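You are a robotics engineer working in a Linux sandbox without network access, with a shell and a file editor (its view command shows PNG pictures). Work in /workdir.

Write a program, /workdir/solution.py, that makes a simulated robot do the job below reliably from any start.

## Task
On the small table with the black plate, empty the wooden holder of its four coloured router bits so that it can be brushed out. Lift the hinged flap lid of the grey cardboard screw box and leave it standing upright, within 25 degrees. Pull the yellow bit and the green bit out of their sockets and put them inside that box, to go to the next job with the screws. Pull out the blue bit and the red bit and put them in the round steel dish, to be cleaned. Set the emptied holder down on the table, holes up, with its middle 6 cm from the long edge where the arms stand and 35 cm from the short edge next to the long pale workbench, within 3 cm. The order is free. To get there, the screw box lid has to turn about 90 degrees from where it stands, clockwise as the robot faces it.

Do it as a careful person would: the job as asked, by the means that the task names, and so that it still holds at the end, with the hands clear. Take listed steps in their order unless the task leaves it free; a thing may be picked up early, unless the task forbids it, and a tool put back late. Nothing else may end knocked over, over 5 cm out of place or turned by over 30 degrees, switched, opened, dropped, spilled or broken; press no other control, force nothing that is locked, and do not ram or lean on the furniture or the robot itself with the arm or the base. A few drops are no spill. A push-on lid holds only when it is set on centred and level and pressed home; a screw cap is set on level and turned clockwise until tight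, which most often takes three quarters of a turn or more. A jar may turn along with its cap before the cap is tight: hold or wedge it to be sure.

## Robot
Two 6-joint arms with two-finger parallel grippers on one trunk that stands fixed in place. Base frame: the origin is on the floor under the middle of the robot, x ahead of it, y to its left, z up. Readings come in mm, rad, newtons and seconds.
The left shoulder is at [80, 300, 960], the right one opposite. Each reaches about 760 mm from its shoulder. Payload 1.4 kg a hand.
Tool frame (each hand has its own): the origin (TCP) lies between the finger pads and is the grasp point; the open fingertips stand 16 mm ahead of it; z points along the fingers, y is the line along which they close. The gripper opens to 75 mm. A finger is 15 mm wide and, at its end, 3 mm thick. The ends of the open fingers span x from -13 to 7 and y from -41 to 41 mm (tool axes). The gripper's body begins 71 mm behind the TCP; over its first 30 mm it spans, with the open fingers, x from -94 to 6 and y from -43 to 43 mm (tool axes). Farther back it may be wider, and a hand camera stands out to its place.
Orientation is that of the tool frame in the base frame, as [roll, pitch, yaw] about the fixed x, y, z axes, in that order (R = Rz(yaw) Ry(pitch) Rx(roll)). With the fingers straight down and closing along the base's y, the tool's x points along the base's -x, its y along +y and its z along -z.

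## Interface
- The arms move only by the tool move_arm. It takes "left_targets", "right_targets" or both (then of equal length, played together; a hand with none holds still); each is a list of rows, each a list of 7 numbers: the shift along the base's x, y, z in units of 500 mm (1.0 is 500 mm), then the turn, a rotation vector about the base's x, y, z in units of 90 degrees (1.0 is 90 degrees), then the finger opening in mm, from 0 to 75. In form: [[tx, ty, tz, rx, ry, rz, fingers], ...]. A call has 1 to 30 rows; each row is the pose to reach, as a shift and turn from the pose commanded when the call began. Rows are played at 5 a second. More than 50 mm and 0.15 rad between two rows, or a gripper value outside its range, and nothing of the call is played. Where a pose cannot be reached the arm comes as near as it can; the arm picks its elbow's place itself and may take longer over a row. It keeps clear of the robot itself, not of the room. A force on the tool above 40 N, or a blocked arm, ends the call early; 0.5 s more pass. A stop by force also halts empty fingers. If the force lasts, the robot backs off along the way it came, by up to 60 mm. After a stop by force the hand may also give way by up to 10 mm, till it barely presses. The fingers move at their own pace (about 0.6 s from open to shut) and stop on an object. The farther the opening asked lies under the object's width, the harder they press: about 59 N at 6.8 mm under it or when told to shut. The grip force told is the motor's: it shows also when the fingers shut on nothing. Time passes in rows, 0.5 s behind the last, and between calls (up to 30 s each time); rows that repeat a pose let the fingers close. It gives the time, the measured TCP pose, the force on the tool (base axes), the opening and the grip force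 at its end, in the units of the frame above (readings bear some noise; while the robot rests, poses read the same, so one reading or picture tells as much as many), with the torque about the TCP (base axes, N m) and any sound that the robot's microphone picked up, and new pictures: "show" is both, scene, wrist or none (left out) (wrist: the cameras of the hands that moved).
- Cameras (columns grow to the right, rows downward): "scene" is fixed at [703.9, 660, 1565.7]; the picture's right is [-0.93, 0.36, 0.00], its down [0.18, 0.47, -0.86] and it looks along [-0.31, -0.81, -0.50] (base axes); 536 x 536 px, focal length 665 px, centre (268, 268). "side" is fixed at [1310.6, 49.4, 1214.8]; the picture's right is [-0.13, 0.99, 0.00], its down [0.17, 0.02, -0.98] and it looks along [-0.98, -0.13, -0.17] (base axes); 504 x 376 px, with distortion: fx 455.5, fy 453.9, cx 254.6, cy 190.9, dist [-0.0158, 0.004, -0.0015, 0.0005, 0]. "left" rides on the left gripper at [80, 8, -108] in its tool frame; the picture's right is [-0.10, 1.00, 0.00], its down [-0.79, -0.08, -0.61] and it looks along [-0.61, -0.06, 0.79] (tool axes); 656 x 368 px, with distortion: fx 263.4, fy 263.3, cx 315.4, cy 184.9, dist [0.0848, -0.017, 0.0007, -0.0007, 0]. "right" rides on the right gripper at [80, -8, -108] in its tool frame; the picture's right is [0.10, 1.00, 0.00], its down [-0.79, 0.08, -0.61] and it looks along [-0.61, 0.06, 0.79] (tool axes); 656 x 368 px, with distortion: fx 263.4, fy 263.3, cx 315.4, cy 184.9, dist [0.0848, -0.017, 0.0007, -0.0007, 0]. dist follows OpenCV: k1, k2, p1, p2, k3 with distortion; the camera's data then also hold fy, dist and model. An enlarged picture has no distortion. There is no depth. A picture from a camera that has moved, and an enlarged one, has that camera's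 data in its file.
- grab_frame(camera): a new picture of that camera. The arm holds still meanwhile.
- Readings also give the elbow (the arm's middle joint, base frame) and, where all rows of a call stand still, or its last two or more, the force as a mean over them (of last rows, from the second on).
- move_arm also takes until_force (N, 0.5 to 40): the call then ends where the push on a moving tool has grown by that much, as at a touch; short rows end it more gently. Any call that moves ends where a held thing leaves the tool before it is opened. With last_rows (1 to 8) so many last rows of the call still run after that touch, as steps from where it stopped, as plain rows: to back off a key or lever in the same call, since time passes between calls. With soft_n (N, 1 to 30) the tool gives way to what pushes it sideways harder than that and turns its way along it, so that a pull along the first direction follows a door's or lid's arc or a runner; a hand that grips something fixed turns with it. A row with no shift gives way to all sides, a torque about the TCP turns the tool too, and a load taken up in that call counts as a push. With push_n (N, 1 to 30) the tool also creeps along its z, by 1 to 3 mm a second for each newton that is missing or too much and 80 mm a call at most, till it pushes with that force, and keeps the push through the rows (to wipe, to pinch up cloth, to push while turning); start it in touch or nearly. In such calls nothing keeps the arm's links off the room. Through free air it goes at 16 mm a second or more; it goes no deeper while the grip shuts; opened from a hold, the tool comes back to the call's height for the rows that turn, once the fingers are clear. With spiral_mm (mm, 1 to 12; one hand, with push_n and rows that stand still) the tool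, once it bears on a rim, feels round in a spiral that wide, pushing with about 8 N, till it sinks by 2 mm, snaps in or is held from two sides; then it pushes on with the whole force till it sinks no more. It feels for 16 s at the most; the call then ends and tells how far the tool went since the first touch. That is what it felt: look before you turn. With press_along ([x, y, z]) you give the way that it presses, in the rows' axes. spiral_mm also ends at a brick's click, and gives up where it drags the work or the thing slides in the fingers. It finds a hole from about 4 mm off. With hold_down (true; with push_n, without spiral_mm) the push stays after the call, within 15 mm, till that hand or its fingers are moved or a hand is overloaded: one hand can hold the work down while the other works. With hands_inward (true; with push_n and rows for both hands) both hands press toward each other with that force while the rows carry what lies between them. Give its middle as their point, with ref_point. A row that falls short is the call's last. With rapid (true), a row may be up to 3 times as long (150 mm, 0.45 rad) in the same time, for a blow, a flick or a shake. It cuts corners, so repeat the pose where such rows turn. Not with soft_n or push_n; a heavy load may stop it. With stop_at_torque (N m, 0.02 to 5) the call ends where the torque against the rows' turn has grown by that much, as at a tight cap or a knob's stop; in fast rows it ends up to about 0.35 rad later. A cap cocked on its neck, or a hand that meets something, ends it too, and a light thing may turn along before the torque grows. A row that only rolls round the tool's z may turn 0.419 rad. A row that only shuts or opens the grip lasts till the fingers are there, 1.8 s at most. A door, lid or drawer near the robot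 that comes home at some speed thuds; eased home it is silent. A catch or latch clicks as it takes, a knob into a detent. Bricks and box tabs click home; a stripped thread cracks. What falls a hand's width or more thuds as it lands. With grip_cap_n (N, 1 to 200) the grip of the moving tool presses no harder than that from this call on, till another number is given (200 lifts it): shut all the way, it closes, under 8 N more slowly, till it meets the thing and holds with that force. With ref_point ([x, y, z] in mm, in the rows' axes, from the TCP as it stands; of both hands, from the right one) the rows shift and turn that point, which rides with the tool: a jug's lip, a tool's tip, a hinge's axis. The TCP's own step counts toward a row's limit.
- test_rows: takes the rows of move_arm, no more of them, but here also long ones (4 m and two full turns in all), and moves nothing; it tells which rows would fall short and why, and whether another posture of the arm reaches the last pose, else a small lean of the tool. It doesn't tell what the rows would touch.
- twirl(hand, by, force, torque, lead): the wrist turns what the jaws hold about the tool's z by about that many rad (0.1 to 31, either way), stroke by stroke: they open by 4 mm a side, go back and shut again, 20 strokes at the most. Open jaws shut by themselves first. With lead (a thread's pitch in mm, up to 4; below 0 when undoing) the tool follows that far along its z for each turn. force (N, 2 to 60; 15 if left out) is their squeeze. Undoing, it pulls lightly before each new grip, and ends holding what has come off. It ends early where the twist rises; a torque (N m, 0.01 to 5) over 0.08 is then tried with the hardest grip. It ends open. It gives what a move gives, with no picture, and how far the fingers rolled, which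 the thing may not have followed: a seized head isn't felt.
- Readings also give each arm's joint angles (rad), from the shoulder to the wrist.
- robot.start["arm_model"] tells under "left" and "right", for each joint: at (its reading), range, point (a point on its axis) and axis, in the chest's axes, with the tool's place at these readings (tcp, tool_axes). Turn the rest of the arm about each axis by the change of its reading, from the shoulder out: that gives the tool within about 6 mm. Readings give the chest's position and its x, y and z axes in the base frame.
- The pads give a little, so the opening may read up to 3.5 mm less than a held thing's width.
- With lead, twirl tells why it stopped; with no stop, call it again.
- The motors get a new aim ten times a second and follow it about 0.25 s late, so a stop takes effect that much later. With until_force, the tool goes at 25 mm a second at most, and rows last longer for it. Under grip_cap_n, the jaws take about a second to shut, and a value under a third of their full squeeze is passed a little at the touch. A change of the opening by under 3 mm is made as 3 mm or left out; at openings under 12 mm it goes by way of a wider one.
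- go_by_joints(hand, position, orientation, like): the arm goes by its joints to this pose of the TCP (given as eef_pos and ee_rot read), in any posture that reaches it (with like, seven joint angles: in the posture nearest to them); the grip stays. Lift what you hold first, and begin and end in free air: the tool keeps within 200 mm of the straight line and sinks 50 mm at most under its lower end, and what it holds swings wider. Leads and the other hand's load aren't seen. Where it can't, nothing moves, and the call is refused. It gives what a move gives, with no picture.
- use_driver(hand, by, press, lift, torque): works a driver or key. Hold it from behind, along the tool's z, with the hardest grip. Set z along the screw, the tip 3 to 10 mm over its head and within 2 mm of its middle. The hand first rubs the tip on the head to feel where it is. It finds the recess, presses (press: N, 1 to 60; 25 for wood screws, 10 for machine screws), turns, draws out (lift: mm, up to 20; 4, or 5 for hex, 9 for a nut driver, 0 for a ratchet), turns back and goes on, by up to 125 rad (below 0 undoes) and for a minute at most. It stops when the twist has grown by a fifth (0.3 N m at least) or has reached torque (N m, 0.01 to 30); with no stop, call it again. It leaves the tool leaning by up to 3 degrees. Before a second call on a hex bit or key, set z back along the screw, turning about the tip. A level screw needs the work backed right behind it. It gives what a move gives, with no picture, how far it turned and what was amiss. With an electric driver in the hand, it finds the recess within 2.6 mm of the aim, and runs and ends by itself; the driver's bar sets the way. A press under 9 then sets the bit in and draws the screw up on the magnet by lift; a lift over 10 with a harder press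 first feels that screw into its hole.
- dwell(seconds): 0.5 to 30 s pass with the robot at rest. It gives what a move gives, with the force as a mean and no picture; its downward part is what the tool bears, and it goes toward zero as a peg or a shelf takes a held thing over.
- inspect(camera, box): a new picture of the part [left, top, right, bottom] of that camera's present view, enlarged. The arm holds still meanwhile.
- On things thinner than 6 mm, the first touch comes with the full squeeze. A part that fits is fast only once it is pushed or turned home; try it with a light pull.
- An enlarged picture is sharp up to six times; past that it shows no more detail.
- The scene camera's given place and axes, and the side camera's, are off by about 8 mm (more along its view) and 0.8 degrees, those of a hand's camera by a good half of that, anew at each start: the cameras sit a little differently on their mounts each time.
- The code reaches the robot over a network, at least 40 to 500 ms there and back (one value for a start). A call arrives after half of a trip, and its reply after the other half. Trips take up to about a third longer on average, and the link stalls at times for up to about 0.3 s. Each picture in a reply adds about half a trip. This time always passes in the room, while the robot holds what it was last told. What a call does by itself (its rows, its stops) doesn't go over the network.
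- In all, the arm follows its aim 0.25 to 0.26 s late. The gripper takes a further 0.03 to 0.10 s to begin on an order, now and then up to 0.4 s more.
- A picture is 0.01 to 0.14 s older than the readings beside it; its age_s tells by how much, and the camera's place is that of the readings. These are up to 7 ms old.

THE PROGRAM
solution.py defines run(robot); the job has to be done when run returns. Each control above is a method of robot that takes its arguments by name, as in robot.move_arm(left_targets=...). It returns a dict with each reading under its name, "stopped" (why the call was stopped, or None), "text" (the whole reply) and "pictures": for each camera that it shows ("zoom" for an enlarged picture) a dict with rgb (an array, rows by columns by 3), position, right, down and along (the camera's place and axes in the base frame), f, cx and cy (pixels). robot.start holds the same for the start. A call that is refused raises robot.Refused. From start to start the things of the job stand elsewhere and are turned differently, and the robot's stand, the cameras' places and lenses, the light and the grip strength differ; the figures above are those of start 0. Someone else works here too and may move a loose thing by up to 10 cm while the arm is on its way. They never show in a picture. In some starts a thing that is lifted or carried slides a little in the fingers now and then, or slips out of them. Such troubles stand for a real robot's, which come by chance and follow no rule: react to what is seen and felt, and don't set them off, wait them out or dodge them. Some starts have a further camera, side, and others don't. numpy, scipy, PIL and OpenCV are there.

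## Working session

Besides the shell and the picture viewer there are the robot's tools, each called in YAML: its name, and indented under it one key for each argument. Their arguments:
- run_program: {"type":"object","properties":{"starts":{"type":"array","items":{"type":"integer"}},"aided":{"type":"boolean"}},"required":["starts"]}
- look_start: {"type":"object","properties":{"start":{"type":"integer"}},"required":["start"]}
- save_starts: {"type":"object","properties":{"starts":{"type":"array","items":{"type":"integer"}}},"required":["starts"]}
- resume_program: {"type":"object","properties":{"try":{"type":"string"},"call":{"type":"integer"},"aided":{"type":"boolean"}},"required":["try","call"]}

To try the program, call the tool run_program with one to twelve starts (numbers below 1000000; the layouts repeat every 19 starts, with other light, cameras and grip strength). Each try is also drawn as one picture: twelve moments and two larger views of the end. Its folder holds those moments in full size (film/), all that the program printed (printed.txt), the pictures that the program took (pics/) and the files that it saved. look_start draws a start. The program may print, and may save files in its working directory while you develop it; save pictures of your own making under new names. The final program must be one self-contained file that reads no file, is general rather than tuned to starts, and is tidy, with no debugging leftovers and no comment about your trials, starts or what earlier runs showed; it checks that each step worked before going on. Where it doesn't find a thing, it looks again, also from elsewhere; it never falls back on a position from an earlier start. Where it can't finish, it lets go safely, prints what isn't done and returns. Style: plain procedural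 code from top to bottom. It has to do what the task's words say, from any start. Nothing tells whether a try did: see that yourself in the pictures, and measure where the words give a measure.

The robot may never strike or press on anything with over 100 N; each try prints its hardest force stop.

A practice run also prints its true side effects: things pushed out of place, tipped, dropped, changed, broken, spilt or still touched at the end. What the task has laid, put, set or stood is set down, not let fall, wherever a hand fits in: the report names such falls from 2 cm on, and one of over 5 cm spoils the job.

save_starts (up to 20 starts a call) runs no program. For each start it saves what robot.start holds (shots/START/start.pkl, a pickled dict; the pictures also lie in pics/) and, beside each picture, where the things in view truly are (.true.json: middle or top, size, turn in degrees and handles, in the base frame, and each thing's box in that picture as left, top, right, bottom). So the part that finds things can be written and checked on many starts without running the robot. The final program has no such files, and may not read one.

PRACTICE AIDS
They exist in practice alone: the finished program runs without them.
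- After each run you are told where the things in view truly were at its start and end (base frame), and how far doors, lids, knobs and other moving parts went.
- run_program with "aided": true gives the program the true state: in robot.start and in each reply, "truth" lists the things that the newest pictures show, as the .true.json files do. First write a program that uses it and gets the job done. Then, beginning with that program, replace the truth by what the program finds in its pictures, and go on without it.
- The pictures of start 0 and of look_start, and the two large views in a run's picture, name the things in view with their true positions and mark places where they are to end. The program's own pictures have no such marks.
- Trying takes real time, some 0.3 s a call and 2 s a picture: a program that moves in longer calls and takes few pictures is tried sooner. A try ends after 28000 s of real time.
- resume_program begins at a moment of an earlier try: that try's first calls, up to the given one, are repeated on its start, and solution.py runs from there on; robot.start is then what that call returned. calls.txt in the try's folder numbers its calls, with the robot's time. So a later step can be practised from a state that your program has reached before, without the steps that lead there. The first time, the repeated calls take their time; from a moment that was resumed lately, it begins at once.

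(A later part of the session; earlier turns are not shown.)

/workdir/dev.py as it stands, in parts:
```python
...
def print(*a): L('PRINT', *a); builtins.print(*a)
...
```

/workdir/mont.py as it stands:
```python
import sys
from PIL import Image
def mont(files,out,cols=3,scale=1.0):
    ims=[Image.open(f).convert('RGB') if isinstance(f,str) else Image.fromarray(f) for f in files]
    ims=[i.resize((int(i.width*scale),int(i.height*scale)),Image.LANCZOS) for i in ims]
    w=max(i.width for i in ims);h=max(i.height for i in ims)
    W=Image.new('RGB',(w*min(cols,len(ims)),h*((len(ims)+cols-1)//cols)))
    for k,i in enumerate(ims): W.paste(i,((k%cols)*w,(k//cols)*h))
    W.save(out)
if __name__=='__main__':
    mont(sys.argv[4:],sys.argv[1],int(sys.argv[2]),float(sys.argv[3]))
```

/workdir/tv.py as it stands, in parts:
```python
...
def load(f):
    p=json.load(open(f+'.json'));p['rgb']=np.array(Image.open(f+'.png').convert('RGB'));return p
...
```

```bash
cd /workdir && sed -n '/approach right box/,$p' runs/009_start15/log.txt | grep -v 'truth lid' | cut -c1-190 | sed -n 1,75p
```

```text
 126.9 #60 approach right box -7.1 p77 s-45 r75
 126.9 #60   set_fingers right [333.8 -16.7 102.1] err [-0.8 -0.7 -6.8] gap 11.5 F None
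 129.6 #61    truth green [390.  -4.  73.] yaw -149.0 tilt 81 now None
 129.6 #61   travel right [387.9 -19.7  77.1] err [-0.2 -0.1 -7.4] gap 11.5 F [2.8, -0.8, 1.8]
 130.9 #62    truth green [388.  -3.  68.] yaw -149.0 tilt 81 now None
 132.2 #63    truth green [389.  -3.  74.] yaw -148.0 tilt 80 now None
 132.2 #63   settle right [387.6 -19.4  80.6] err [-0.5  0.1 -3.8] gap 11.5 F [0.4, -0.1, -2.4]
 134.2 #64    truth green [378.   6.  50.] yaw -149.0 tilt 81 now None
 134.2 #64   follow right [375.4  -9.5  55.3] err [-1.2  0.9 -5. ] gap 11.5 F [7.4, -1.7, -0.7]
 135.5 #65    truth green [378.   7.  52.] yaw -149.0 tilt 81 now None
 136.7 #66    truth green [379.   7.  56.] yaw -149.0 tilt 81 now None
 136.7 #66   settle right [377.   -9.9  61.9] err [0.4 0.6 1.6] gap 11.5 F [-1.1, 0.3, -2.6]
 140.8 #67    truth green [334.  42. 127.] yaw -148.0 tilt 80 now None
 144.8 #68    truth green [302.  69. 181.] yaw -147.0 tilt 80 now None
 144.8 #68   follow right [300.   51.6 186.8] err [0.  1.5 1.7] gap 11.5 F [4.9, -0.5, -3.0]
 147.4 #69    truth green [190.  60. 208.] yaw -174.0 tilt 86 now None
 147.4 #69   travel right [188.6  45.  212.9] err [-0.7 -0.7  4.3] gap 11.5 F [0.3, 0.4, -3.7]
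 147.4 #70 look right at [189.5  42.2 210.8] surprise [ 0.9 -2.8 -2.1] [0.2 0.  0. ] bhlt 0.71: t0.73/46 h0.65/43 b0.74/152 l0.64/64 dish [-0.9 -1.4  0. ] holder [0.5 0.1 0.9] box [  0.8   0
 147.4 #70 fit_lid False 90.3 true 91.0
 149.8 #71    truth green [190.  63. 208.] yaw -174.0 tilt 86 now None
 149.8 #71   travel right [189.1  45.2 210.7] err [-1.  -0.9  2.1] gap 11.5 F [-1.1, -0.4, -2.7]
 149.8 #72 look right at [188.7  44.8 211. ] surprise [-0.4 -0.4  0.4] [ 0.1 -0.2  0.1] bhlt 0.72: t0.74/50 h0.66/43 b0.74/152 l0.63/65 dish [-0.9 -1.4  0. ] holder [ 0.2 -0.2  1.1] box [  0
 149.8 #72 fit_lid False 90.4 true 91.0
 152.0 #73    truth green [190.  64. 208.] yaw -174.0 tilt 86 now None
 152.0 #73   travel right [189.5  44.6 210.4] err [-0.4 -1.3  1.9] gap 11.5 F [-7.1, 1.2, -4.7]
 152.0 #74 look right at [188.9  44.7 210.4] surprise [-0.6  0.1 -0.1] [ 0.2 -0.2  0.2] bhlt 0.71: t0.75/50 h0.64/43 b0.73/151 l0.63/64 dish [-0.9 -1.4  0. ] holder [-0.  -0.6  1.3] box [  0
 152.0 #74 fit_lid False 90.5 true 91.0
 152.0 #79 find_in box f580 False dish [-0.9 -1.4  0. ] holder [-0.  -0.6  1.3] box [  0.6   0.3 322.   90.5] 3s
 161.7 #80    truth green [184.  44. 174.] yaw -176.0 tilt 86 now None
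 161.7 #80   travel right [182.   24.4 177.3] err [-0.4 -1.9 -3.4] gap 11.5 F [6.1, -0.2, 2.1]
 161.7 #81 look right at [181.4  26.9 177.5] surprise [-0.6  2.5  0.1] [-0.1  0.2  0. ] bhlt 0.68: t0.70/32 h0.60/33 b0.71/157 l0.61/82 dish [-0.9 -1.4  0. ] holder [-0.4  0.1  1.1] box [  0
 161.7 #81 find_in box f263 True dish [-0.9 -1.4  0. ] holder [-0.4  0.1  1.1] box [ 76.8 -32.8 638.5  91. ] 3s
 170.7 #82    truth box [325.  66.  32.] yaw 54.0 tilt 0 now None
 170.7 #82    truth green [319.  14.  72.] yaw -101.0 tilt 3 now None
 170.7 #82   travel right [315.3  16.5  87.5] err [ -5.1  -3.9 -13.2] gap 11.5 F [0.7, -0.8, 3.4]
 170.7 #83 look right at [315.3  16.5  87.5] surprise [0. 0. 0.] [0. 0. 0.] FAILED 0.24: t0.24/32 b0.25/134 l0.06/43 || 0.26: t0.28/52 dish [-0.9 -1.4  0. ] holder [-0.4  0.1  1.1] box [ 74.
 170.7 #86    truth green [319.  14.  71.] yaw -101.0 tilt 3 now None
 170.7 #88 find_in box f580 False dish [-0.9 -1.4  0. ] holder [-0.4  0.1  1.1] box [ 74.8 -33.8 638.5  91. ] 3s
 183.1 #89    truth green [269.  14. 181.] yaw 7.0 tilt 86 now None
 183.1 #89   travel right [263.2  30.3 184.6] err [-1.1  0.8 -5.5] gap 11.5 F [-8.5, -3.6, -4.5]
 183.1 #90 fit_lid False 91.0 true 95.0
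 183.1 #90 find_in box f263 False dish [-0.9 -1.4  0. ] holder [-0.1  0.7  1.1] box [ 74.8 -33.8 638.5  91. ] 2s
 183.1 #95 find_in box f580 False dish [-0.9 -1.4  0. ] holder [-0.1  0.7  1.1] box [ 74.8 -33.8 638.5  91. ] 3s
 183.1 #95 look right at [263.   30.  185.3] surprise [-0.2 -0.3  0.7] [ 0.1 -0.1 -0.2] ht 0.47: t0.66/43 h0.73/82 b0.26/133 l0.08/46 || 0.31: t0.55/46 b0.23/133 l0.06/48 || 0.69: t0.68/55 h
 183.1 #95 find_in box f263 False dish [-0.9 -1.4  0. ] holder [-0.1  0.7  1.1] box [ 74.8 -33.8 638.5  91. ] 2s
 197.5 #96    truth green [176. 136. 167.] yaw 31.0 tilt 101 now None
 197.5 #96   travel right [169.4 150.7 167.4] err [-2.2  0.2 -6.3] gap 11.5 F [0.9, 1.3, -0.9]
 197.5 #97 fit_lid False 91.0 true 105.9
 197.5 #97 find_in box f263 False dish [-0.9 -1.4  0. ] holder [0.3 0.2 0.9] box [ 74.8 -33.8 638.5  91. ] 3s
 197.5 #102 find_in box f580 False dish [-0.9 -1.4  0. ] holder [0.3 0.2 0.9] box [ 74.8 -33.8 638.5  91. ] 3s
 197.5 #102 look right at [169.4 153.2 167.2] surprise [ 0.1  2.5 -0.2] [-0.4  0.   0.2] ht 0.59: t0.72/80 h0.74/134 b0.38/140 l0.42/83 || 0.47: t0.65/92 b0.37/144 l0.44/83 || 0.71: t0.69/89
 197.5 #102 find_in box f263 False dish [-0.9 -1.4  0. ] holder [0.3 0.2 0.9] box [ 74.8 -33.8 638.5  91. ] 3s
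 214.0 #103    truth green [233. 244. 140.] yaw 30.0 tilt 86 now None
 214.0 #103   travel right [220.9 257.7 146.8] err [ 0.2  3.5 -3.9] gap 11.5 F [6.8, 6.3, 2.4]
 214.0 #104 look right at [220.2 256.8 144. ] surprise [-0.7 -0.9 -2.8] [-0.5 -0.  -0.3] dht 0.70: t0.73/115 d0.68/53 h0.68/41 dish [-0.3  0.   0. ] holder [0.4 0.9 0.5] box [ 74.8 -33.8 638
 214.0 #104 find_in box f263 False dish [-0.3  0.   0. ] holder [0.4 0.9 0.5] box [ 74.8 -33.8 638.5  91. ] 0s
 217.6 #105    truth green [ 77.  95. 170.] yaw 23.0 tilt 85 now None
 217.6 #105   travel right [ 68.8 108.9 174.1] err [-3.7 -1.9 -3.8] gap 11.5 F [4.2, 4.3, 2.1]
 217.6 #106 look right at [ 69.1 109.2 174.1] surprise [0.3 0.4 0. ] [ 0.3 -0.2  0.4] dht 0.74: t0.74/176 d0.76/94 h0.73/76 dish [-0.4 -0.5  0. ] holder [ 0.5 -0.1  0.9] box [ 74.8 -33.8 638
 217.6 #106 find_in box f263 False dish [-0.4 -0.5  0. ] holder [ 0.5 -0.1  0.9] box [ 74.8 -33.8 638.5  91. ] 2s
 222.8 #107    truth green [ 51. 229. 202.] yaw 41.0 tilt 85 now None
 222.8 #107   travel right [ 38.2 240.2 206.5] err [-1.2  2.5 -4.1] gap 11.5 F [0.2, 2.1, -0.1]
 222.8 #108    truth green [ 52. 230. 202.] yaw 41.0 tilt 85 now None
 222.8 #108 look right at [ 39.5 239.8 205.6] surprise [ 1.4 -0.4 -0.9] [-0.  -0.  -0.1] dht 0.73: t0.76/168 d0.72/51 h0.66/52 dish [-0.7 -0.5  0. ] holder [0.9 0.5 0.7] box [ 74.8 -33.8 638
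 222.8 #108 find_in box f263 False dish [-0.7 -0.5  0. ] holder [0.9 0.5 0.7] box [ 74.8 -33.8 638.5  91. ] 0s
 226.4 #109    truth green [245. 323. 148.] yaw 22.0 tilt 73 now None
 226.4 #109   travel right [231.7 328.2 157. ] err [-1.1 -1.6 -4.5] gap 11.5 F [1.5, 1.8, 0.6]
 226.4 #110 look right at [229.4 327.5 155. ] surprise [-2.3 -0.7 -2. ] [-0.3  0.  -0.3] dt 0.62: t0.60/77 d0.71/41 dish [-0.2 -1.3  0. ] holder [0.9 0.5 0.7] box [ 74.8 -33.8 638.5  91. ]
 226.4 #110 find_in box f263 False dish [-0.2 -1.3  0. ] holder [0.9 0.5 0.7] box [ 74.8 -33.8 638.5  91. ] 0s
 229.4 #111    truth green [100. 331. 171.] yaw 38.0 tilt 70 now None
 229.4 #111   travel right [ 84.3 334.3 178.2] err [-2.9 -2.7 -8.4] gap 11.5 F [2.7, 3.3, 1.6]
 229.4 #112 look right at [ 85.6 335.4 178.5] surprise [1.4 1.1 0.3] [-0.1 -0.   0. ] t 0.78: t0.80/98 dish [-0.2 -1.3  0. ] holder [0.9 0.5 0.7] box [ 74.8 -33.8 638.5  91. ]
 229.4 #112 find_in box f263 False dish [-0.2 -1.3  0. ] holder [0.9 0.5 0.7] box [ 74.8 -33.8 638.5  91. ] 0s
 229.4 #112 PRINT the green bit into the box: the box was not found
 235.4 #114    truth green [ 28. 281. 158.] yaw 47.0 tilt 85 now None
```

```bash
cd /workdir && sed -n '/approach right yellow/,$p' runs/009_start14/log.txt | grep -v 'truth lid' | cut -c1-190 | sed -n 1,62p; grep -n 'truth box' runs/009_start14/log.txt | head
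```

```text
 131.3 #77 approach right yellow -2.6 p22 s5 r25
 132.8 #78   set_fingers right [101.  129.  127.2] err [-3.7 -2.4 -2.4] gap 38.8 F [-1.5, -0.5, -2.4]
 133.6 #79   travel right [114.4 128.5 100.2] err [-0.7 -0.5 -0.5] gap 38.8 F [-7.0, -2.4, -1.4]
 135.4 #80    truth green [289. 119.  22.] yaw -124.0 tilt 92 now None
 135.4 #80   follow right [124.5 129.2  51.3] err [-1.   0.3 -0.8] gap 38.8 F [0.1, -0.1, 2.4]
 135.4 #80   settle right [124.5 129.2  51.3] err [-1.   0.3 -0.8] gap 38.8 F [0.1, -0.1, 2.4]
 136.8 #81    truth yellow [129. 130.  35.] yaw -50.0 tilt 0 now None
 136.8 #81    truth green [289. 119.  22.] yaw -124.0 tilt 93 now None
 136.8 #81   set_fingers right [125.  129.3  51.9] err [-0.5  0.3 -0.2] gap 26.4 F [0.6, 0.6, 2.4]
 138.7 #82    truth yellow [127. 130.  62.] yaw -45.0 tilt 1 now None
 138.7 #82    truth green [289. 119.  22.] yaw -124.0 tilt 92 now None
 138.7 #82    truth holder [128. 145.  15.] yaw -90.0 tilt 0 now None
 138.7 #82   follow right [124.3 128.6  95.9] err [-1.1 -0.4 -1.2] gap 22.9 F [-7.4, -3.1, -4.9]
 141.4 #83    truth yellow [278. 114.  55.] yaw -54.0 tilt 30 now None
 141.4 #83    truth box [337. 111.  32.] yaw -174.0 tilt 0 now None
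 141.4 #83    truth green [332. 118.  21.] yaw -117.0 tilt 92 now None
 141.4 #83   travel right [254.2 120.   76.8] err [-13.   -1.6 -17.3] gap 22.9 F [11.2, 6.1, 3.9]
 141.4 #84    truth yellow [280. 115.  55.] yaw -55.0 tilt 30 now None
 141.4 #84    truth box [338. 112.  32.] yaw -174.0 tilt 0 now None
 141.4 #84    truth green [334. 119.  21.] yaw -117.0 tilt 92 now None
 141.4 #84 fit_lid False 88.6 true 89.1
 141.4 #84 find_in box f263 False dish [ 0.8 -0.3  0. ] holder [ 1.2 -0.1 -0.1] box [-43.3  -0.2  89.3  88.6] 3s
 141.4 #85    truth yellow [281. 116.  54.] yaw -55.0 tilt 31 now None
 141.4 #85    truth box [340. 112.  32.] yaw -174.0 tilt 0 now None
 141.4 #85    truth green [336. 119.  21.] yaw -118.0 tilt 92 now None
 141.4 #86 find_in box f552 True dish [ 0.8 -0.3  0. ] holder [ 1.2 -0.1 -0.1] box [-1.   0.8 97.6 88.3] 2s
 141.4 #86 look right at [258.6 123.3  85.1] surprise [4.4 3.3 8.3] [ 1.  -0.8  0.2] t 0.39: t0.80/69 b0.23/170 l0.30/44 || 0.63: t0.65/102 dish [ 0.8 -0.3  0. ] holder [ 1.2 -0.1 -0.1] box 
 141.4 #88 find_in box f552 True dish [ 0.8 -0.3  0. ] holder [ 1.2 -0.1 -0.1] box [  0.8   0.5 455.8  87.9] 2s
 150.9 #89    truth yellow [259. 108.  67.] yaw -39.0 tilt 32 now None
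 150.9 #89   travel right [240.9 101.1 102.3] err [-2.8 -1.4 -6.3] gap 22.9 F [6.6, 1.3, 1.9]
 150.9 #90 look right at [237.7  99.1  96.5] surprise [-3.2 -2.  -5.7] [-0.5  0.9 -0.3] bdt 0.65: t0.73/120 d0.53/31 b0.61/129 dish [-1. -1.  0.] holder [ 1.2 -0.1 -0.1] box [  1.9   0.9 455
 150.9 #90 approach right box -15.3 p59 s-3 r9
 153.0 #91    truth yellow [340. 132.  39.] yaw -39.0 tilt 30 now None
 153.0 #91    truth green [336. 119.  21.] yaw -117.0 tilt 90 now None
 153.0 #91   travel right [339.8 132.1 119.9] err [1.1 2.2 6.8] gap 22.9 F [-13.3, -3.5, -4.2]
 153.9 #92    truth yellow [342. 132.  34.] yaw -39.0 tilt 30 now None
 153.9 #92    truth green [336. 119.  20.] yaw -117.0 tilt 90 now None
 154.8 #93    truth yellow [341. 132.  35.] yaw -39.0 tilt 30 now None
 156.1 #94    !! stopped in row 1 (right hand): the arm was blocked; the commanded pose is now the measured one ['stops so far: 1', 'stopped in row 1 (right hand): the arm was blocked; the c
 156.1 #94    truth yellow [334. 129.  65.] yaw -39.0 tilt 32 now None
 156.1 #94 PRINT the yellow bit into the box: the right arm stopped short: stopped in row 1 (right hand): the arm was blocked; the commanded pose is now the measured one
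 158.7 #95    truth yellow [335. 129.  68.] yaw -39.0 tilt 32 now None
 163.3 #96    !! None ['stops so far: 1']
 163.3 #96    truth yellow [248.  90. 172.] yaw -99.0 tilt 53 now None
 163.3 #96   travel right [220.   66.7 171.9] err [ 4.8 -1.3  8. ] gap 22.9 F [9.8, 0.3, 2.7]
 163.3 #97    truth yellow [247.  90. 168.] yaw -99.0 tilt 52 now None
 163.3 #97 look right at [220.   66.7 171.9] surprise [0. 0. 0.] [0. 0. 0.] FAILED 0.35: t0.43/57 h0.16/50 b0.40/140 l0.46/28 || 0.38: t0.41/56 b0.38/142 l0.48/29 || 0.35: t0.42/75 h0.21/27 
 168.1 #98    !! None ['stops so far: 1']
 168.1 #98    truth yellow [270. 101.  77.] yaw -40.0 tilt 36 now None
 168.1 #98    truth green [336. 119.  20.] yaw -116.0 tilt 90 now None
 168.1 #98   travel right [245.5  94.4 103.2] err [ 0.9 -0.1 -3.2] gap 22.9 F [0.3, -0.2, 0.1]
 168.1 #99 look right at [246.8  92.7 105.4] surprise [ 1.3 -1.7  2.2] [ 0.2 -0.2 -0.1] bdlt 0.65: t0.74/115 d0.52/27 b0.62/142 l0.60/29 dish [-1.7 -1.9  0. ] holder [ 1.2 -0.1 -0.1] box [  
 168.1 #99 approach right box -15.0 p60 s-3 r7
 170.3 #100    !! None ['stops so far: 1']
 170.3 #100    truth yellow [348. 123.  48.] yaw -39.0 tilt 32 now None
 170.3 #100   travel right [344.1 121.3 123. ] err [ 4.2  0.4 10.3] gap 22.9 F [-14.7, -3.5, -5.4]
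 171.8 #101    !! stopped in row 1 (right hand): the arm was blocked; the commanded pose is now the measured one ['stops so far: 2', 'stopped in row 1 (right hand): the arm was blocked; the 
 171.8 #101    truth yellow [350. 125.  46.] yaw -39.0 tilt 32 now None
 171.8 #101 PRINT the yellow bit into the box: the right arm stopped short: stopped in row 1 (right hand): the arm was blocked; the commanded pose is now the measured one
 174.4 #102    truth yellow [356. 127.  70.] yaw -39.0 tilt 35 now None
 179.4 #103    !! None ['stops so far: 2']
 179.4 #103    truth yellow [245.  89. 149.] yaw -105.0 tilt 50 now None
78:  85.4 #52    truth box [293. 112.  32.] yaw 179.0 tilt 0 now None
133: 141.4 #83    truth box [337. 111.  32.] yaw -174.0 tilt 0 now None
138: 141.4 #84    truth box [338. 112.  32.] yaw -174.0 tilt 0 now None
144: 141.4 #85    truth box [340. 112.  32.] yaw -174.0 tilt 0 now None
201: 188.8 #110    truth box [341. 112.  32.] yaw -174.0 tilt 0 now None
205: 190.8 #111    truth box [342. 113.  32.] yaw -175.0 tilt 0 now None
211: 191.6 #112    truth box [347. 115.  32.] yaw -177.0 tilt 0 now None
```

```bash
cd /workdir && ls runs/009_start14/pics | tr '\n' ' ' | cut -c1-1500; sed -n 78,102p runs/009_start14/calls.txt | cut -c1-150; python - <<'E'
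exec(open('tv.py').read())
R=pickle.load(open('runs/009_start14/rec.pkl','rb'))
ims=[]
for r in R:
    if r['n'] in (77,86,90,97,99):
        p=r['picture'].get('right');
        if p is None: continue
        ims.append(p['rgb']);print(r['n'])
ims=ims[:4]
while len(ims)<4: ims.append(ims[0]*0)
Image.fromarray(np.vstack([np.hstack(ims[:2]),np.hstack(ims[2:])])).save('/tmp/a.png')
P=pickle.load(open('runs/009_start14/plays.pkl','rb'))
for i,p in enumerate(P):
    if p[4]==('yellow',): print(i,p[5],np.array(p[3]),(p[1][-1]-p[3])*1000)
E
```

```text
000_left.json 000_left.png 000_right.json 000_right.png 000_scene.json 000_scene.png 000_side.json 000_side.png 001_scene.json 001_scene.png 002_zoom.json 002_zoom.png 003_scene.json 003_scene.png 004_zoom.json 004_zoom.png 005_scene.json 005_scene.png 006_zoom.json 006_zoom.png 012_right.json 012_right.png 015_right.json 015_right.png 023_right.json 023_right.png 030_right.json 030_right.png 032_right.json 032_right.png 045_right.json 045_right.png 051_right.json 051_right.png 055_right.json 055_right.png 068_right.json 068_right.png 071_right.json 071_right.png 084_right.json 084_right.png 090_right.json 090_right.png 093_right.json 093_right.png 095_right.json 095_right.png 104_right.json 104_right.png 105_scene.json 105_scene.png 106_zoom.json 106_zoom.png 107_scene.json 107_scene.png 108_zoom.json 108_zoom.png 110_right.json 110_right.png 118_right.json 118_right.png 121_right.json 121_right.png 127_right.json 127_right.png 129_right.json 129_right.png 139_right.json 139_right.png 144_right.json 144_right.png 146_right.json 146_right.png 148_right.json 148_right.png 150_right.json 150_right.png 161_right.json 161_right.png 170_right.json 170_right.png 172_right.json 172_right.png 175_right.json 175_right.png 
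78 132.8 s move_arm
79 133.6 s move_arm
80 135.4 s move_arm
81 136.8 s move_arm
82 138.7 s move_arm
83 141.4 s move_arm
84 141.5 s grab_frame
85 144.9 s grab_frame
86 146.8 s inspect
87 147.3 s grab_frame
88 148.6 s inspect
89 150.9 s move_arm
90 151.0 s grab_frame
91 153.0 s move_arm
92 153.9 s move_arm
93 154.8 s move_arm
94 156.1 s move_arm
95 158.7 s dwell
96 163.3 s move_arm
97 163.4 s grab_frame
98 168.1 s move_arm
99 168.2 s grab_frame
100 170.3 s move_arm
101 171.8 s move_arm
102 174.4 s dwell
77
86
90
97
99
56 [487.5, -109.8, 991.0] [0.41 0.6  1.   1.16 1.65 0.44] [ -3.47  16.73 -20.73  11.85  -2.64  -7.03]
57 [613.7, -122.7, 981.5] [0.43 0.75 0.98 0.65 2.08 0.37] [ -1.51 -33.84  14.98 -78.95  11.12  -1.64]
58 [594.4, -149.1, 1009.3] [0.25 0.42 1.49 0.24 1.53 0.15] [ -3.57 -17.86   5.37 -20.56  -6.64  -7.43]
59 [695.4, -118.6, 1034.7] [0.26 0.93 0.59 0.56 1.52 0.15] [  1.46  32.5  -34.4   36.8    1.82   6.19]
60 [702.2, -118.9, 1070.3] [0.25 0.91 0.55 0.53 1.52 0.15] [-2.54 69.   -7.4  82.8   5.87  4.37]
61 [699.1, -120.6, 1015.7] [0.25 0.95 0.61 0.55 1.53 0.15] [ -2.54  29.   -33.4   68.8    5.74  -5.81]
62 [574.1, -188.6, 1081.9] [0.   0.4  1.3  0.65 1.13 1.43] [-14.29 -21.91  67.08 -48.01 -52.81  -0.44]
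63 [601.5, -153.9, 1018.7] [0.24 0.4  1.52 0.17 1.52 0.12] [ 4.76  7.88  4.71  1.74  5.01 -2.78]
64 [698.2, -128.7, 1037.3] [0.24 0.89 0.66 0.5  1.52 0.13] [  5.65  24.54 -13.48  35.98   6.11   4.41]
65 [581.7, -188.1, 1085.8] [0.01 0.43 1.22 0.71 1.15 1.44] [-20.73 -21.07  98.28 -92.99 -68.16 -11.97]
66 [598.2, -151.4, 1039.3] [0.24 0.38 1.49 0.2  1.49 0.11] [  2.76  -3.48  34.53 -19.48   4.27  -8.09]
67 [696.0, -123.2, 1058.4] [0.24 0.86 0.67 0.48 1.48 0.1 ] [ 2.36 40.32 10.51 30.34 -1.81 -5.32]
68 [690.8, -123.8, 1010.9] [0.24 0.9  0.72 0.5  1.48 0.1 ] [  0.36  24.82 -15.99  20.34   1.19  -5.32]
69 [692.9, -125.6, 1053.9] [0.24 0.88 0.64 0.53 1.48 0.1 ] [-3.64  0.32 37.52 -9.66 -6.81 -5.32]
70 [696.5, -123.9, 1027.2] [0.24 0.9  0.68 0.5  1.47 0.1 ] [-3.64  1.32 36.51 -2.33 -2.63 -5.32]
71 [692.9, -124.4, 983.9] [0.24 0.83 0.98 0.26 1.47 0.1 ] [ -2.87   6.34  21.07 -11.92  -2.02  -4.84]
72 [696.5, -123.8, 978.4] [0.24 0.84 1.01 0.2  1.47 0.1 ] [-0.72 20.48 21.26 11.58  3.09 -4.75]
```

View /tmp/a.png

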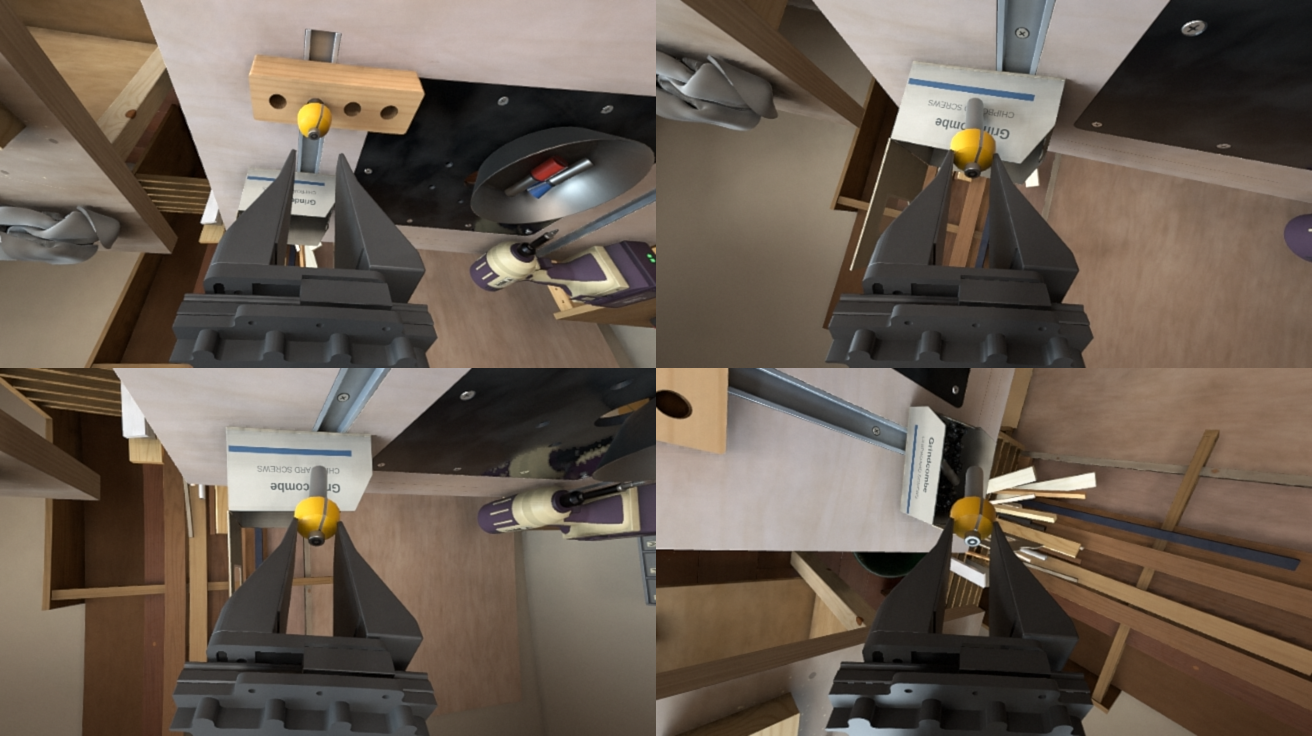

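```bash
cd /workdir && ls runs/009_start14/film; sed -n '/#102/,/#125/p' runs/009_start14/log.txt | grep -v -E 'truth (lid|green)' | cut -c1-170; python - <<'E'
exec(open('tv.py').read())
P=pickle.load(open('runs/009_start14/plays.pkl','rb'))
for i,p in enumerate(P):
    if p[4]==('green',): print(i,p[5],np.array(p[3]),(p[1][-1]-p[3])*1000)
E
```

```text
00_0s.png
01_2s.png
02_25s.png
03_43s.png
04_61s.png
05_81s.png
06_110s.png
07_133s.png
08_147s.png
09_179s.png
10_215s.png
11_247s.png
 174.4 #102    truth yellow [356. 127.  70.] yaw -39.0 tilt 35 now None
 179.4 #103    !! None ['stops so far: 2']
 179.4 #103    truth yellow [245.  89. 149.] yaw -105.0 tilt 50 now None
 179.4 #103   travel right [227.8  65.2 177.4] err [ 1.7  0.6 13.4] gap 22.9 F [10.1, -0.6, 4.3]
 179.4 #104    truth yellow [245.  89. 150.] yaw -105.0 tilt 50 now None
 179.4 #104 look right at [228.6  66.4 174. ] surprise [ 0.8  1.2 -3.4] [ 0.2 -0.1 -0.1] blt 0.69: t0.76/48 b0.68/148 l0.55/29 dish [-1.7 -1.9  0. ] holder [ 1.2 -0.1 -0.
 183.9 #105    !! None ['stops so far: 2']
 183.9 #105    truth yellow [268. 105.  97.] yaw -39.0 tilt 37 now None
 183.9 #105   travel right [244.6  96.7 123.5] err [ 2.   1.4 13.2] gap 22.9 F [6.2, 0.5, 1.5]
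 183.9 #106 look right at [243.5  96.4 124.5] surprise [-1.1 -0.3  1. ] [-0.3  0.3 -0.3] bdlt 0.67: t0.71/109 d0.56/31 b0.67/158 l0.61/46 dish [-1.7 -3.   0. ] holder [ 1
 183.9 #106 approach right box -18.7 p60 s-5 r6
 186.3 #107    !! None ['stops so far: 2']
 186.3 #107    truth yellow [345. 131.  51.] yaw -36.0 tilt 32 now None
 186.3 #107   travel right [342.5 127.5 141.5] err [ 4.2  2.7 29.1] gap 22.9 F [-13.7, -3.4, -4.0]
 187.1 #108    !! None ['stops so far: 2']
 187.1 #108    truth yellow [341. 130.  40.] yaw -36.0 tilt 30 now None
 187.9 #109    !! None ['stops so far: 2']
 187.9 #109    truth yellow [349. 132.  96.] yaw -37.0 tilt 37 now None
 188.8 #110    !! None ['stops so far: 2']
 188.8 #110    truth yellow [354. 135.  80.] yaw -37.0 tilt 36 now None
 188.8 #110    truth box [341. 112.  32.] yaw -174.0 tilt 0 now None
 188.8 #110   settle right [341.2 126.2 111.1] err [ 2.9  1.3 -1.2] gap 22.9 F [-3.5, -1.3, -1.8]
 190.8 #111    !! None ['stops so far: 2']
 190.8 #111    truth yellow [357. 135.  40.] yaw -37.0 tilt 37 now None
 190.8 #111    truth box [342. 113.  32.] yaw -175.0 tilt 0 now None
 190.8 #111   follow right [337.1 125.   68.4] err [-1.1  0.2  9.9] gap 22.9 F [10.3, 3.2, 3.1]
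 191.6 #112    !! None ['stops so far: 2']
 191.6 #112    truth yellow [362. 137.  36.] yaw -37.0 tilt 38 now None
 191.6 #112    truth box [347. 115.  32.] yaw -177.0 tilt 0 now None
 191.6 #112   follow right [341.5 125.7  62.7] err [ 3.2  0.9 14.1] gap 22.9 F [9.0, 2.3, 4.4]
 193.1 #113    !! None ['stops so far: 2']
 193.1 #113    truth yellow [353. 152.  24.] yaw 59.0 tilt 76 now None
 193.1 #113   set_fingers right [340.2 125.4  58.7] err [ 2.   0.6 10.2] gap 39.1 F [4.7, 2.0, 1.0]
 195.3 #114    !! None ['stops so far: 2']
 195.3 #114   follow right [340.  124.9 127.2] err [ 1.8  0.1 14.8] gap 39.1 F [-13.5, -3.0, -6.0]
 195.3 #115 look right at [329.8 123.6 116.9] surprise [-10.2  -1.3 -10.3] [-0.4  0.5  0.1] blt 0.61: t0.71/82 b0.54/103 l0.54/47 dish [-1.7 -3.   0. ] holder [ 1.2 -0.1 
 195.3 #115 in_goal yellow False
 200.4 #116    !! None ['stops so far: 2']
 200.4 #116 PRINT the yellow bit into the box: the right arm stopped short: None
 204.2 #118    !! None ['stops so far: 2']
 204.2 #118   travel right [171.6 119.7 147.1] err [-2.6 -1.1  5.3] gap 39.1 F [5.7, 2.0, 0.8]
 204.2 #119 look right at [178.1 117.1 149.8] surprise [ 6.5 -2.6  2.6] [-0.  -1.2 -0.2] bht 0.72: t0.74/115 h0.66/66 b0.74/129 dish [-1.7 -3.   0. ] holder [ 0.2 -0.3 -0
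 205.7 #120    !! None ['stops so far: 2']
 205.7 #120   travel right [194.7 128.3 161.7] err [ 0.1 -0.1  9.7] gap 39.1 F [-10.7, -7.2, -6.5]
 205.7 #121 look right at [194.7 128.3 161.7] surprise [0. 0. 0.] [0. 0. 0.] FAILED 0.45: t0.44/154 h0.66/79 b0.32/118 || 0.37: t0.42/160 b0.30/117 || 0.44: t0.36/175 h0.
 207.2 #122    !! None ['stops so far: 2']
 207.2 #122   travel right [243.2 117.5 149.5] err [-0.1  0.1  7.7] gap 39.1 F [11.2, 6.7, 4.2]
 207.2 #123 look right at [240.  116.  145.4] surprise [-3.2 -1.5 -4.1] [0.2 0.3 0.2] bhlt 0.72: t0.80/62 h0.71/96 b0.71/163 l0.60/27 dish [-1.7 -3.   0. ] holder [ 1.1 -
 207.2 #123 in_socket yellow False
 207.2 #123 in_goal yellow True
 207.2 #123 plan_taking right holder -1.0 p20 s-29 r-66 0s
 210.2 #124    !! None ['stops so far: 2']
 210.2 #124   travel right [127.3  97.5  96.1] err [-1.9 -2.4  6.8] gap 39.1 F [10.9, 2.3, 3.4]
 210.2 #125 look right at [130.6 100.4  97.9] surprise [3.3 2.9 1.8] [-0.6 -0.2  0.4] bdht 0.73: t0.80/191 d0.61/54 h0.71/108 b0.72/55 dish [ 0.6 -3.5  0. ] holder [ 1.4 
44 [492.0, -149.6, 999.9] [ 0.32  0.59  0.97  1.27  1.33 -0.88] [  2.09  14.42 -24.18  16.68   1.4    0.34]
45 [619.4, -110.4, 1004.7] [0.47 0.75 0.94 0.64 2.21 0.54] [ 2.81  7.94 -7.27 -7.44  9.76  0.6 ]
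46 [640.5, -123.3, 1025.1] [0.43 0.88 0.64 0.79 2.2  0.5 ] [ -2.78  19.76 -20.69  13.67  -0.85  -8.61]
47 [641.8, -120.9, 962.6] [0.43 0.83 0.97 0.51 2.21 0.5 ] [ -1.31 -23.46  13.97  -4.3   -1.43  -2.22]
```

```bash
cd /workdir && grep -E '(follow|travel|look right)' runs/009_start14/log.txt | sed -n 1,48p | cut -c1-125; sed -n '/#125 look/,$p' runs/009_start14/log.txt | grep -E '(follow|travel|look right|truth holder)' | cut -c1-125
```

```text
   5.6 #7   follow right [  0.4 -39.3  82.7] err [-2.2 -0.1 -0.7] gap 75.0 F [6.9, -0.3, 1.5]
   7.1 #8   follow left [-98.1 560.4  84.8] err [-1.3  0.2  1. ] gap 75.0 F [-1.0, -0.8, -3.2]
  13.3 #10   travel right [ 86.4 257.4 110.2] err [-2.1  1.1 -3. ] gap 75.0 F [5.1, 10.6, 1.9]
  13.3 #11 look right at [ 93.7 230.3  98.9] surprise [  7.4 -27.1 -11.3] [-9.   3.9  1. ] bdht 0.70: t0.88/108 d0.77/76 h0.6
  19.2 #12   travel right [128.8 169.5  95.3] err [-0.8  2.1 -1.9] gap 75.0 F [9.1, 1.4, 2.2]
  19.2 #13 look right at [123.8 174.   92.3] surprise [-5.   4.5 -3. ] [-0.1  2.2  0.1] dht 0.67: t0.76/156 d0.60/76 h0.60/12
  21.8 #15   travel right [129.4 160.2  92.8] err [-0.7 -0.3 -1.5] gap 26.4 F [5.4, 1.8, 1.2]
  23.7 #16   follow right [129.4 188.5  55.4] err [-0.6 -0.2 -0.6] gap 26.4 F [-1.3, -1.7, 2.0]
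  26.9 #18   follow right [129.  187.9 101.8] err [-1.  -0.8  0.8] gap 14.9 F [-2.2, -0.4, -3.4]
  30.0 #19   travel right [152.1 342.8  87.3] err [ -3.5  -1.2 -11.6] gap 14.6 F [7.8, 8.0, 1.8]
  30.0 #20 look right at [153.3 339.1  85.3] surprise [ 1.2 -3.7 -2. ] [-0.4  0.1  0.2] dt 0.67: t0.68/109 d0.69/87 dish [ 0.
  31.6 #21   travel right [194.6 380.3  83.4] err [-1.4 -0.5 -3.5] gap 14.6 F [-11.9, -11.5, -4.5]
  33.4 #22   follow right [198.4 383.9  39.1] err [ 2.5  3.2 -0.8] gap 14.6 F [8.6, 8.6, 2.8]
  36.6 #24   follow right [196.8 379.9  87.2] err [ 0.9 -0.9  0.3] gap 27.6 F [-9.1, -9.5, -3.8]
  36.6 #25 look right at [192.5 380.7  88.9] surprise [-4.3  0.8  1.7] [-0.2 -0.2  0.2] dt 0.67: t0.67/99 d0.69/71 dish [ 0.3
  41.3 #26   travel right [130.2 131.8  92.7] err [ 0.1 -0.4 -3.7] gap 27.6 F [6.0, -0.2, 1.1]
  41.3 #27 look right at [132.  136.3  91. ] surprise [ 1.7  4.5 -1.8] [ 0.5  0.1 -0.6] bdht 0.65: t0.72/117 d0.60/85 h0.64/1
  44.0 #29   travel right [127.2 123.   89.1] err [-2.4 -1.2 -3.1] gap 31.6 F [1.8, 0.6, 0.3]
  45.9 #30   follow right [128.5 156.8  57.6] err [-1.  -0.2 -1.6] gap 31.6 F [0.0, -0.4, 1.4]
  50.6 #34   follow right [128.5 155.7 101.3] err [-1.  -1.3 -3. ] gap 19.5 F [0.6, 1.4, -3.4]
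  57.6 #36   travel right [173.2 353.9  97.2] err [-1.6 -1.9 -4.1] gap 19.5 F [10.9, 8.8, 2.5]
  57.6 #37 look right at [172.2 349.9  95.3] surprise [-1.  -4.  -1.9] [-0.   0.2  0.3] dht 0.71: t0.75/106 d0.70/67 h0.66/35
  59.0 #38   travel right [204.3 377.8  85.5] err [-0.9 -1.  -2.2] gap 19.5 F [-10.9, -10.3, -4.7]
  60.9 #39   follow right [206.9 383.8  38.9] err [ 1.8  5.  -1.8] gap 19.5 F [11.9, 9.0, 0.2]
  64.2 #41   follow right [202.7 380.6  86.9] err [-2.4  1.8 -0.8] gap 33.5 F [-0.5, -1.2, -1.6]
  64.2 #42 look right at [200.1 377.4  88.7] surprise [-2.6 -3.2  1.8] [ 0.3 -0.2 -0. ] bdt 0.69: t0.74/101 d0.69/67 b0.57/27
  74.4 #44   travel right [239.2 180.3 100.4] err [-1.3 -0.1  2.1] gap 33.5 F [0.8, 1.2, 2.4]
  74.4 #45 look right at [245.2 186.1 104.2] surprise [6.  5.8 3.9] [ 0.  -0.3  0.1] blt 0.70: t0.77/43 b0.69/171 l0.66/85 di
  77.5 #47   travel right [308.2 172.1 114.8] err [ 0.1 -0.9  0.7] gap 70.4 F [-14.0, -10.0, -1.1]
  78.9 #48   follow right [307.3 161.7  81. ] err [-0.7 -0.9 -7.1] gap 70.4 F [9.9, 8.9, -1.4]
  89.2 #53   follow right [306.6  64.6 208. ] err [-0.1 -2.3 -3. ] gap 70.4 F [-1.9, 0.4, -2.2]
  92.4 #54   travel right [214.4  87.1 220.8] err [-3.7 -1.8 14. ] gap 70.4 F [-2.3, -1.6, -1.8]
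  92.4 #55 look right at [210.5  84.8 215.5] surprise [-3.9 -2.3 -5.3] [ 0.2  0.1 -0.2] bhlt 0.69: t0.85/118 h0.68/120 b0.62/
  96.9 #56   travel right [122.9  84.5 111.8] err [-3.3 -1.9 -0.3] gap 70.4 F [6.2, 2.8, 2.4]
  96.9 #57 look right at [124.5  87.5 113.5] surprise [1.6 3.  1.7] [-0.6 -0.5  0.4] bdhlt 0.71: t0.85/81 d0.60/49 h0.68/199 
  99.8 #59   travel right [124.2  83.1 109.7] err [-0.3 -0.3 -2.1] gap 23.9 F [7.4, 2.2, 2.8]
 101.6 #60   follow right [126.8  92.1  54.7] err [-0.9 -1.1 -8.4] gap 23.9 F [6.6, 2.7, 1.7]
 107.3 #65   follow right [128.3  91.9 104.9] err [ 0.5 -1.2 -3.2] gap 11.5 F [-7.3, -1.1, -3.2]
 113.3 #67   travel right [261.3 132.2  98.7] err [ 0.7  2.2 -2.4] gap 11.5 F [-12.2, -6.7, -4.0]
 113.3 #68 look right at [261.1 132.3 100.9] surprise [-0.2  0.1  2.2] [ 0.6 -0.1 -0.2] blt 0.74: t0.81/48 b0.74/160 l0.69/48
 114.7 #69   travel right [283.  120.2 121.6] err [ 0.1 -0.1  0. ] gap 11.5 F [-14.3, -6.1, -6.0]
 116.7 #70   follow right [284.2 122.1  58.6] err [ 1.3  1.9 -4.3] gap 11.8 F [11.2, 5.8, 3.0]
 120.1 #72   follow right [280.8 118.4 122.1] err [-2.1 -1.9  0.6] gap 24.8 F [-14.6, -6.0, -6.9]
 120.1 #73 look right at [271.8 118.2 113.9] surprise [-9.  -0.1 -8.2] [-0.2  0.9  0.1] blt 0.69: t0.75/39 b0.69/125 l0.66/48
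 125.3 #74   travel right [193.6 110.3 180.1] err [-1.8 -0.4 -5.9] gap 24.8 F [7.4, 4.0, 2.5]
 125.3 #75 look right at [201.2 108.3 184.7] surprise [ 7.6 -2.   4.5] [ 0.1 -0.6 -0.5] bht 0.67: t0.84/106 h0.72/122 b0.57/2
 131.3 #76   travel right [102.7 126.7 127.5] err [-2.4 -2.2 -1.9] gap 24.8 F [7.8, 4.1, 5.0]
 131.3 #77 look right at [102.6 129.8 127.9] surprise [-0.2  3.1  0.3] [ 0.1 -0.3  0.5] bdht 0.69: t0.74/146 d0.68/98 h0.70/1
 210.2 #125 look right at [130.6 100.4  97.9] surprise [3.3 2.9 1.8] [-0.6 -0.2  0.4] bdht 0.73: t0.80/191 d0.61/54 h0.71/108
 213.4 #127   travel right [128.3 120.3  70.2] err [-1.   0.1  5.4] gap 67.9 F [5.8, -0.1, 1.3]
 215.2 #128   follow right [127.4 139.3  26.4] err [-2.  -0.9  6.4] gap 67.9 F [1.0, -0.4, 1.6]
 219.1 #132    truth holder [135. 145.  15.] yaw -91.0 tilt 0 now None
 220.9 #133    truth holder [131. 143.  56.] yaw -91.0 tilt 1 now None
 220.9 #133   follow right [130.3 139.3  66. ] err [ 0.9 -1.   0.9] gap 43.4 F [-6.0, -2.0, -4.1]
 223.3 #134    truth holder [ 61. 332.  60.] yaw -91.0 tilt 1 now None
 223.3 #134   travel right [ 59.9 330.3  73. ] err [ 0.5 -0.1  4. ] gap 43.4 F [9.0, 6.8, 3.2]
 223.3 #135    truth holder [ 61. 332.  59.] yaw -91.0 tilt 1 now None
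 223.3 #135 look right at [ 61.6 322.8  71. ] surprise [ 1.7 -7.5 -2. ] [-0.7  0.2  0.2] dt 0.65: t0.68/89 d0.65/81 dish [ 0.
 224.5 #136    truth holder [ 61. 350.  55.] yaw -91.0 tilt 1 now None
 224.5 #136   travel right [ 59.6 343.3  64.7] err [-0.3 -2.1  6.7] gap 43.4 F [-1.6, -1.8, -0.9]
 225.3 #137    truth holder [ 61. 351.  44.] yaw -91.0 tilt 1 now None
 226.1 #138    truth holder [ 61. 351.  48.] yaw -91.0 tilt 1 now None
 226.9 #139    truth holder [ 58. 348.  39.] yaw -91.0 tilt 2 now None
 228.7 #140    truth holder [ 59. 351.  15.] yaw -91.0 tilt 1 now None
 228.7 #140   follow right [ 58.3 343.6  25.9] err [-1.7 -1.8  2.9] gap 43.4 F [0.6, 0.9, 0.2]
 230.1 #141    truth holder [ 59. 351.  15.] yaw -91.0 tilt 0 now None
 232.0 #142   follow right [ 60.3 343.3  66.4] err [ 0.4 -2.1  8.4] gap 68.5 F [-6.5, -5.1, -1.8]
 232.0 #143 look right at [ 61.7 344.9  67.3] surprise [1.4 1.6 0.9] [-0.1 -0.2 -0.2] dht 0.67: t0.71/111 d0.62/70 h0.69/91 d
 235.6 #144   travel right [255.3  86.1 198.9] err [ 0.5 -1.1  5.9] gap 68.5 F [9.6, 5.2, 5.2]
 235.6 #145 look right at [254.7  88.2 197.4] surprise [-0.6  2.2 -1.4] [ 0.6 -0.2  0.2] blt 0.69: t0.83/102 b0.64/243 l0.56/
 239.4 #146   travel right [  2.5 326.4 151.3] err [-3.8 -2.8  4.2] gap 68.5 F [-0.8, -3.3, -3.2]
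 239.4 #147 look right at [  8.8 327.4 149.6] surprise [ 6.4  1.  -1.7] [-1.  -0.  -0.2] dht 0.74: t0.88/122 d0.69/49 h0.65/1
 246.5 #149   travel right [-19.4 -50.8  83.5] err [-2.8 -1.7  8.9] gap 68.5 F [4.5, 0.7, 2.9]
```

```bash
cd /workdir && cat > solution.py <<'E'
import numpy as np
def show(tag,o):
    y=[t for t in o.get('truth') or [] if t['name']=='cove router bit']
    print(tag,o['t'],o['right_eef_pos'],o['right_joint angles'],o['right_contact_force'],o['right_finger_gap'],y and y[0]['centre'])
def run(robot):
    show('start',robot.start)
    for i in range(8): show('dwell',robot.dwell(seconds=0.5))
    show('up',robot.move_arm(right_targets=[[0,0,0.02*k,0,0,0,0] for k in range(1,5)]))
    for i in range(4): show('dwell',robot.dwell(seconds=0.5))
E
```

```text
(no output)
```

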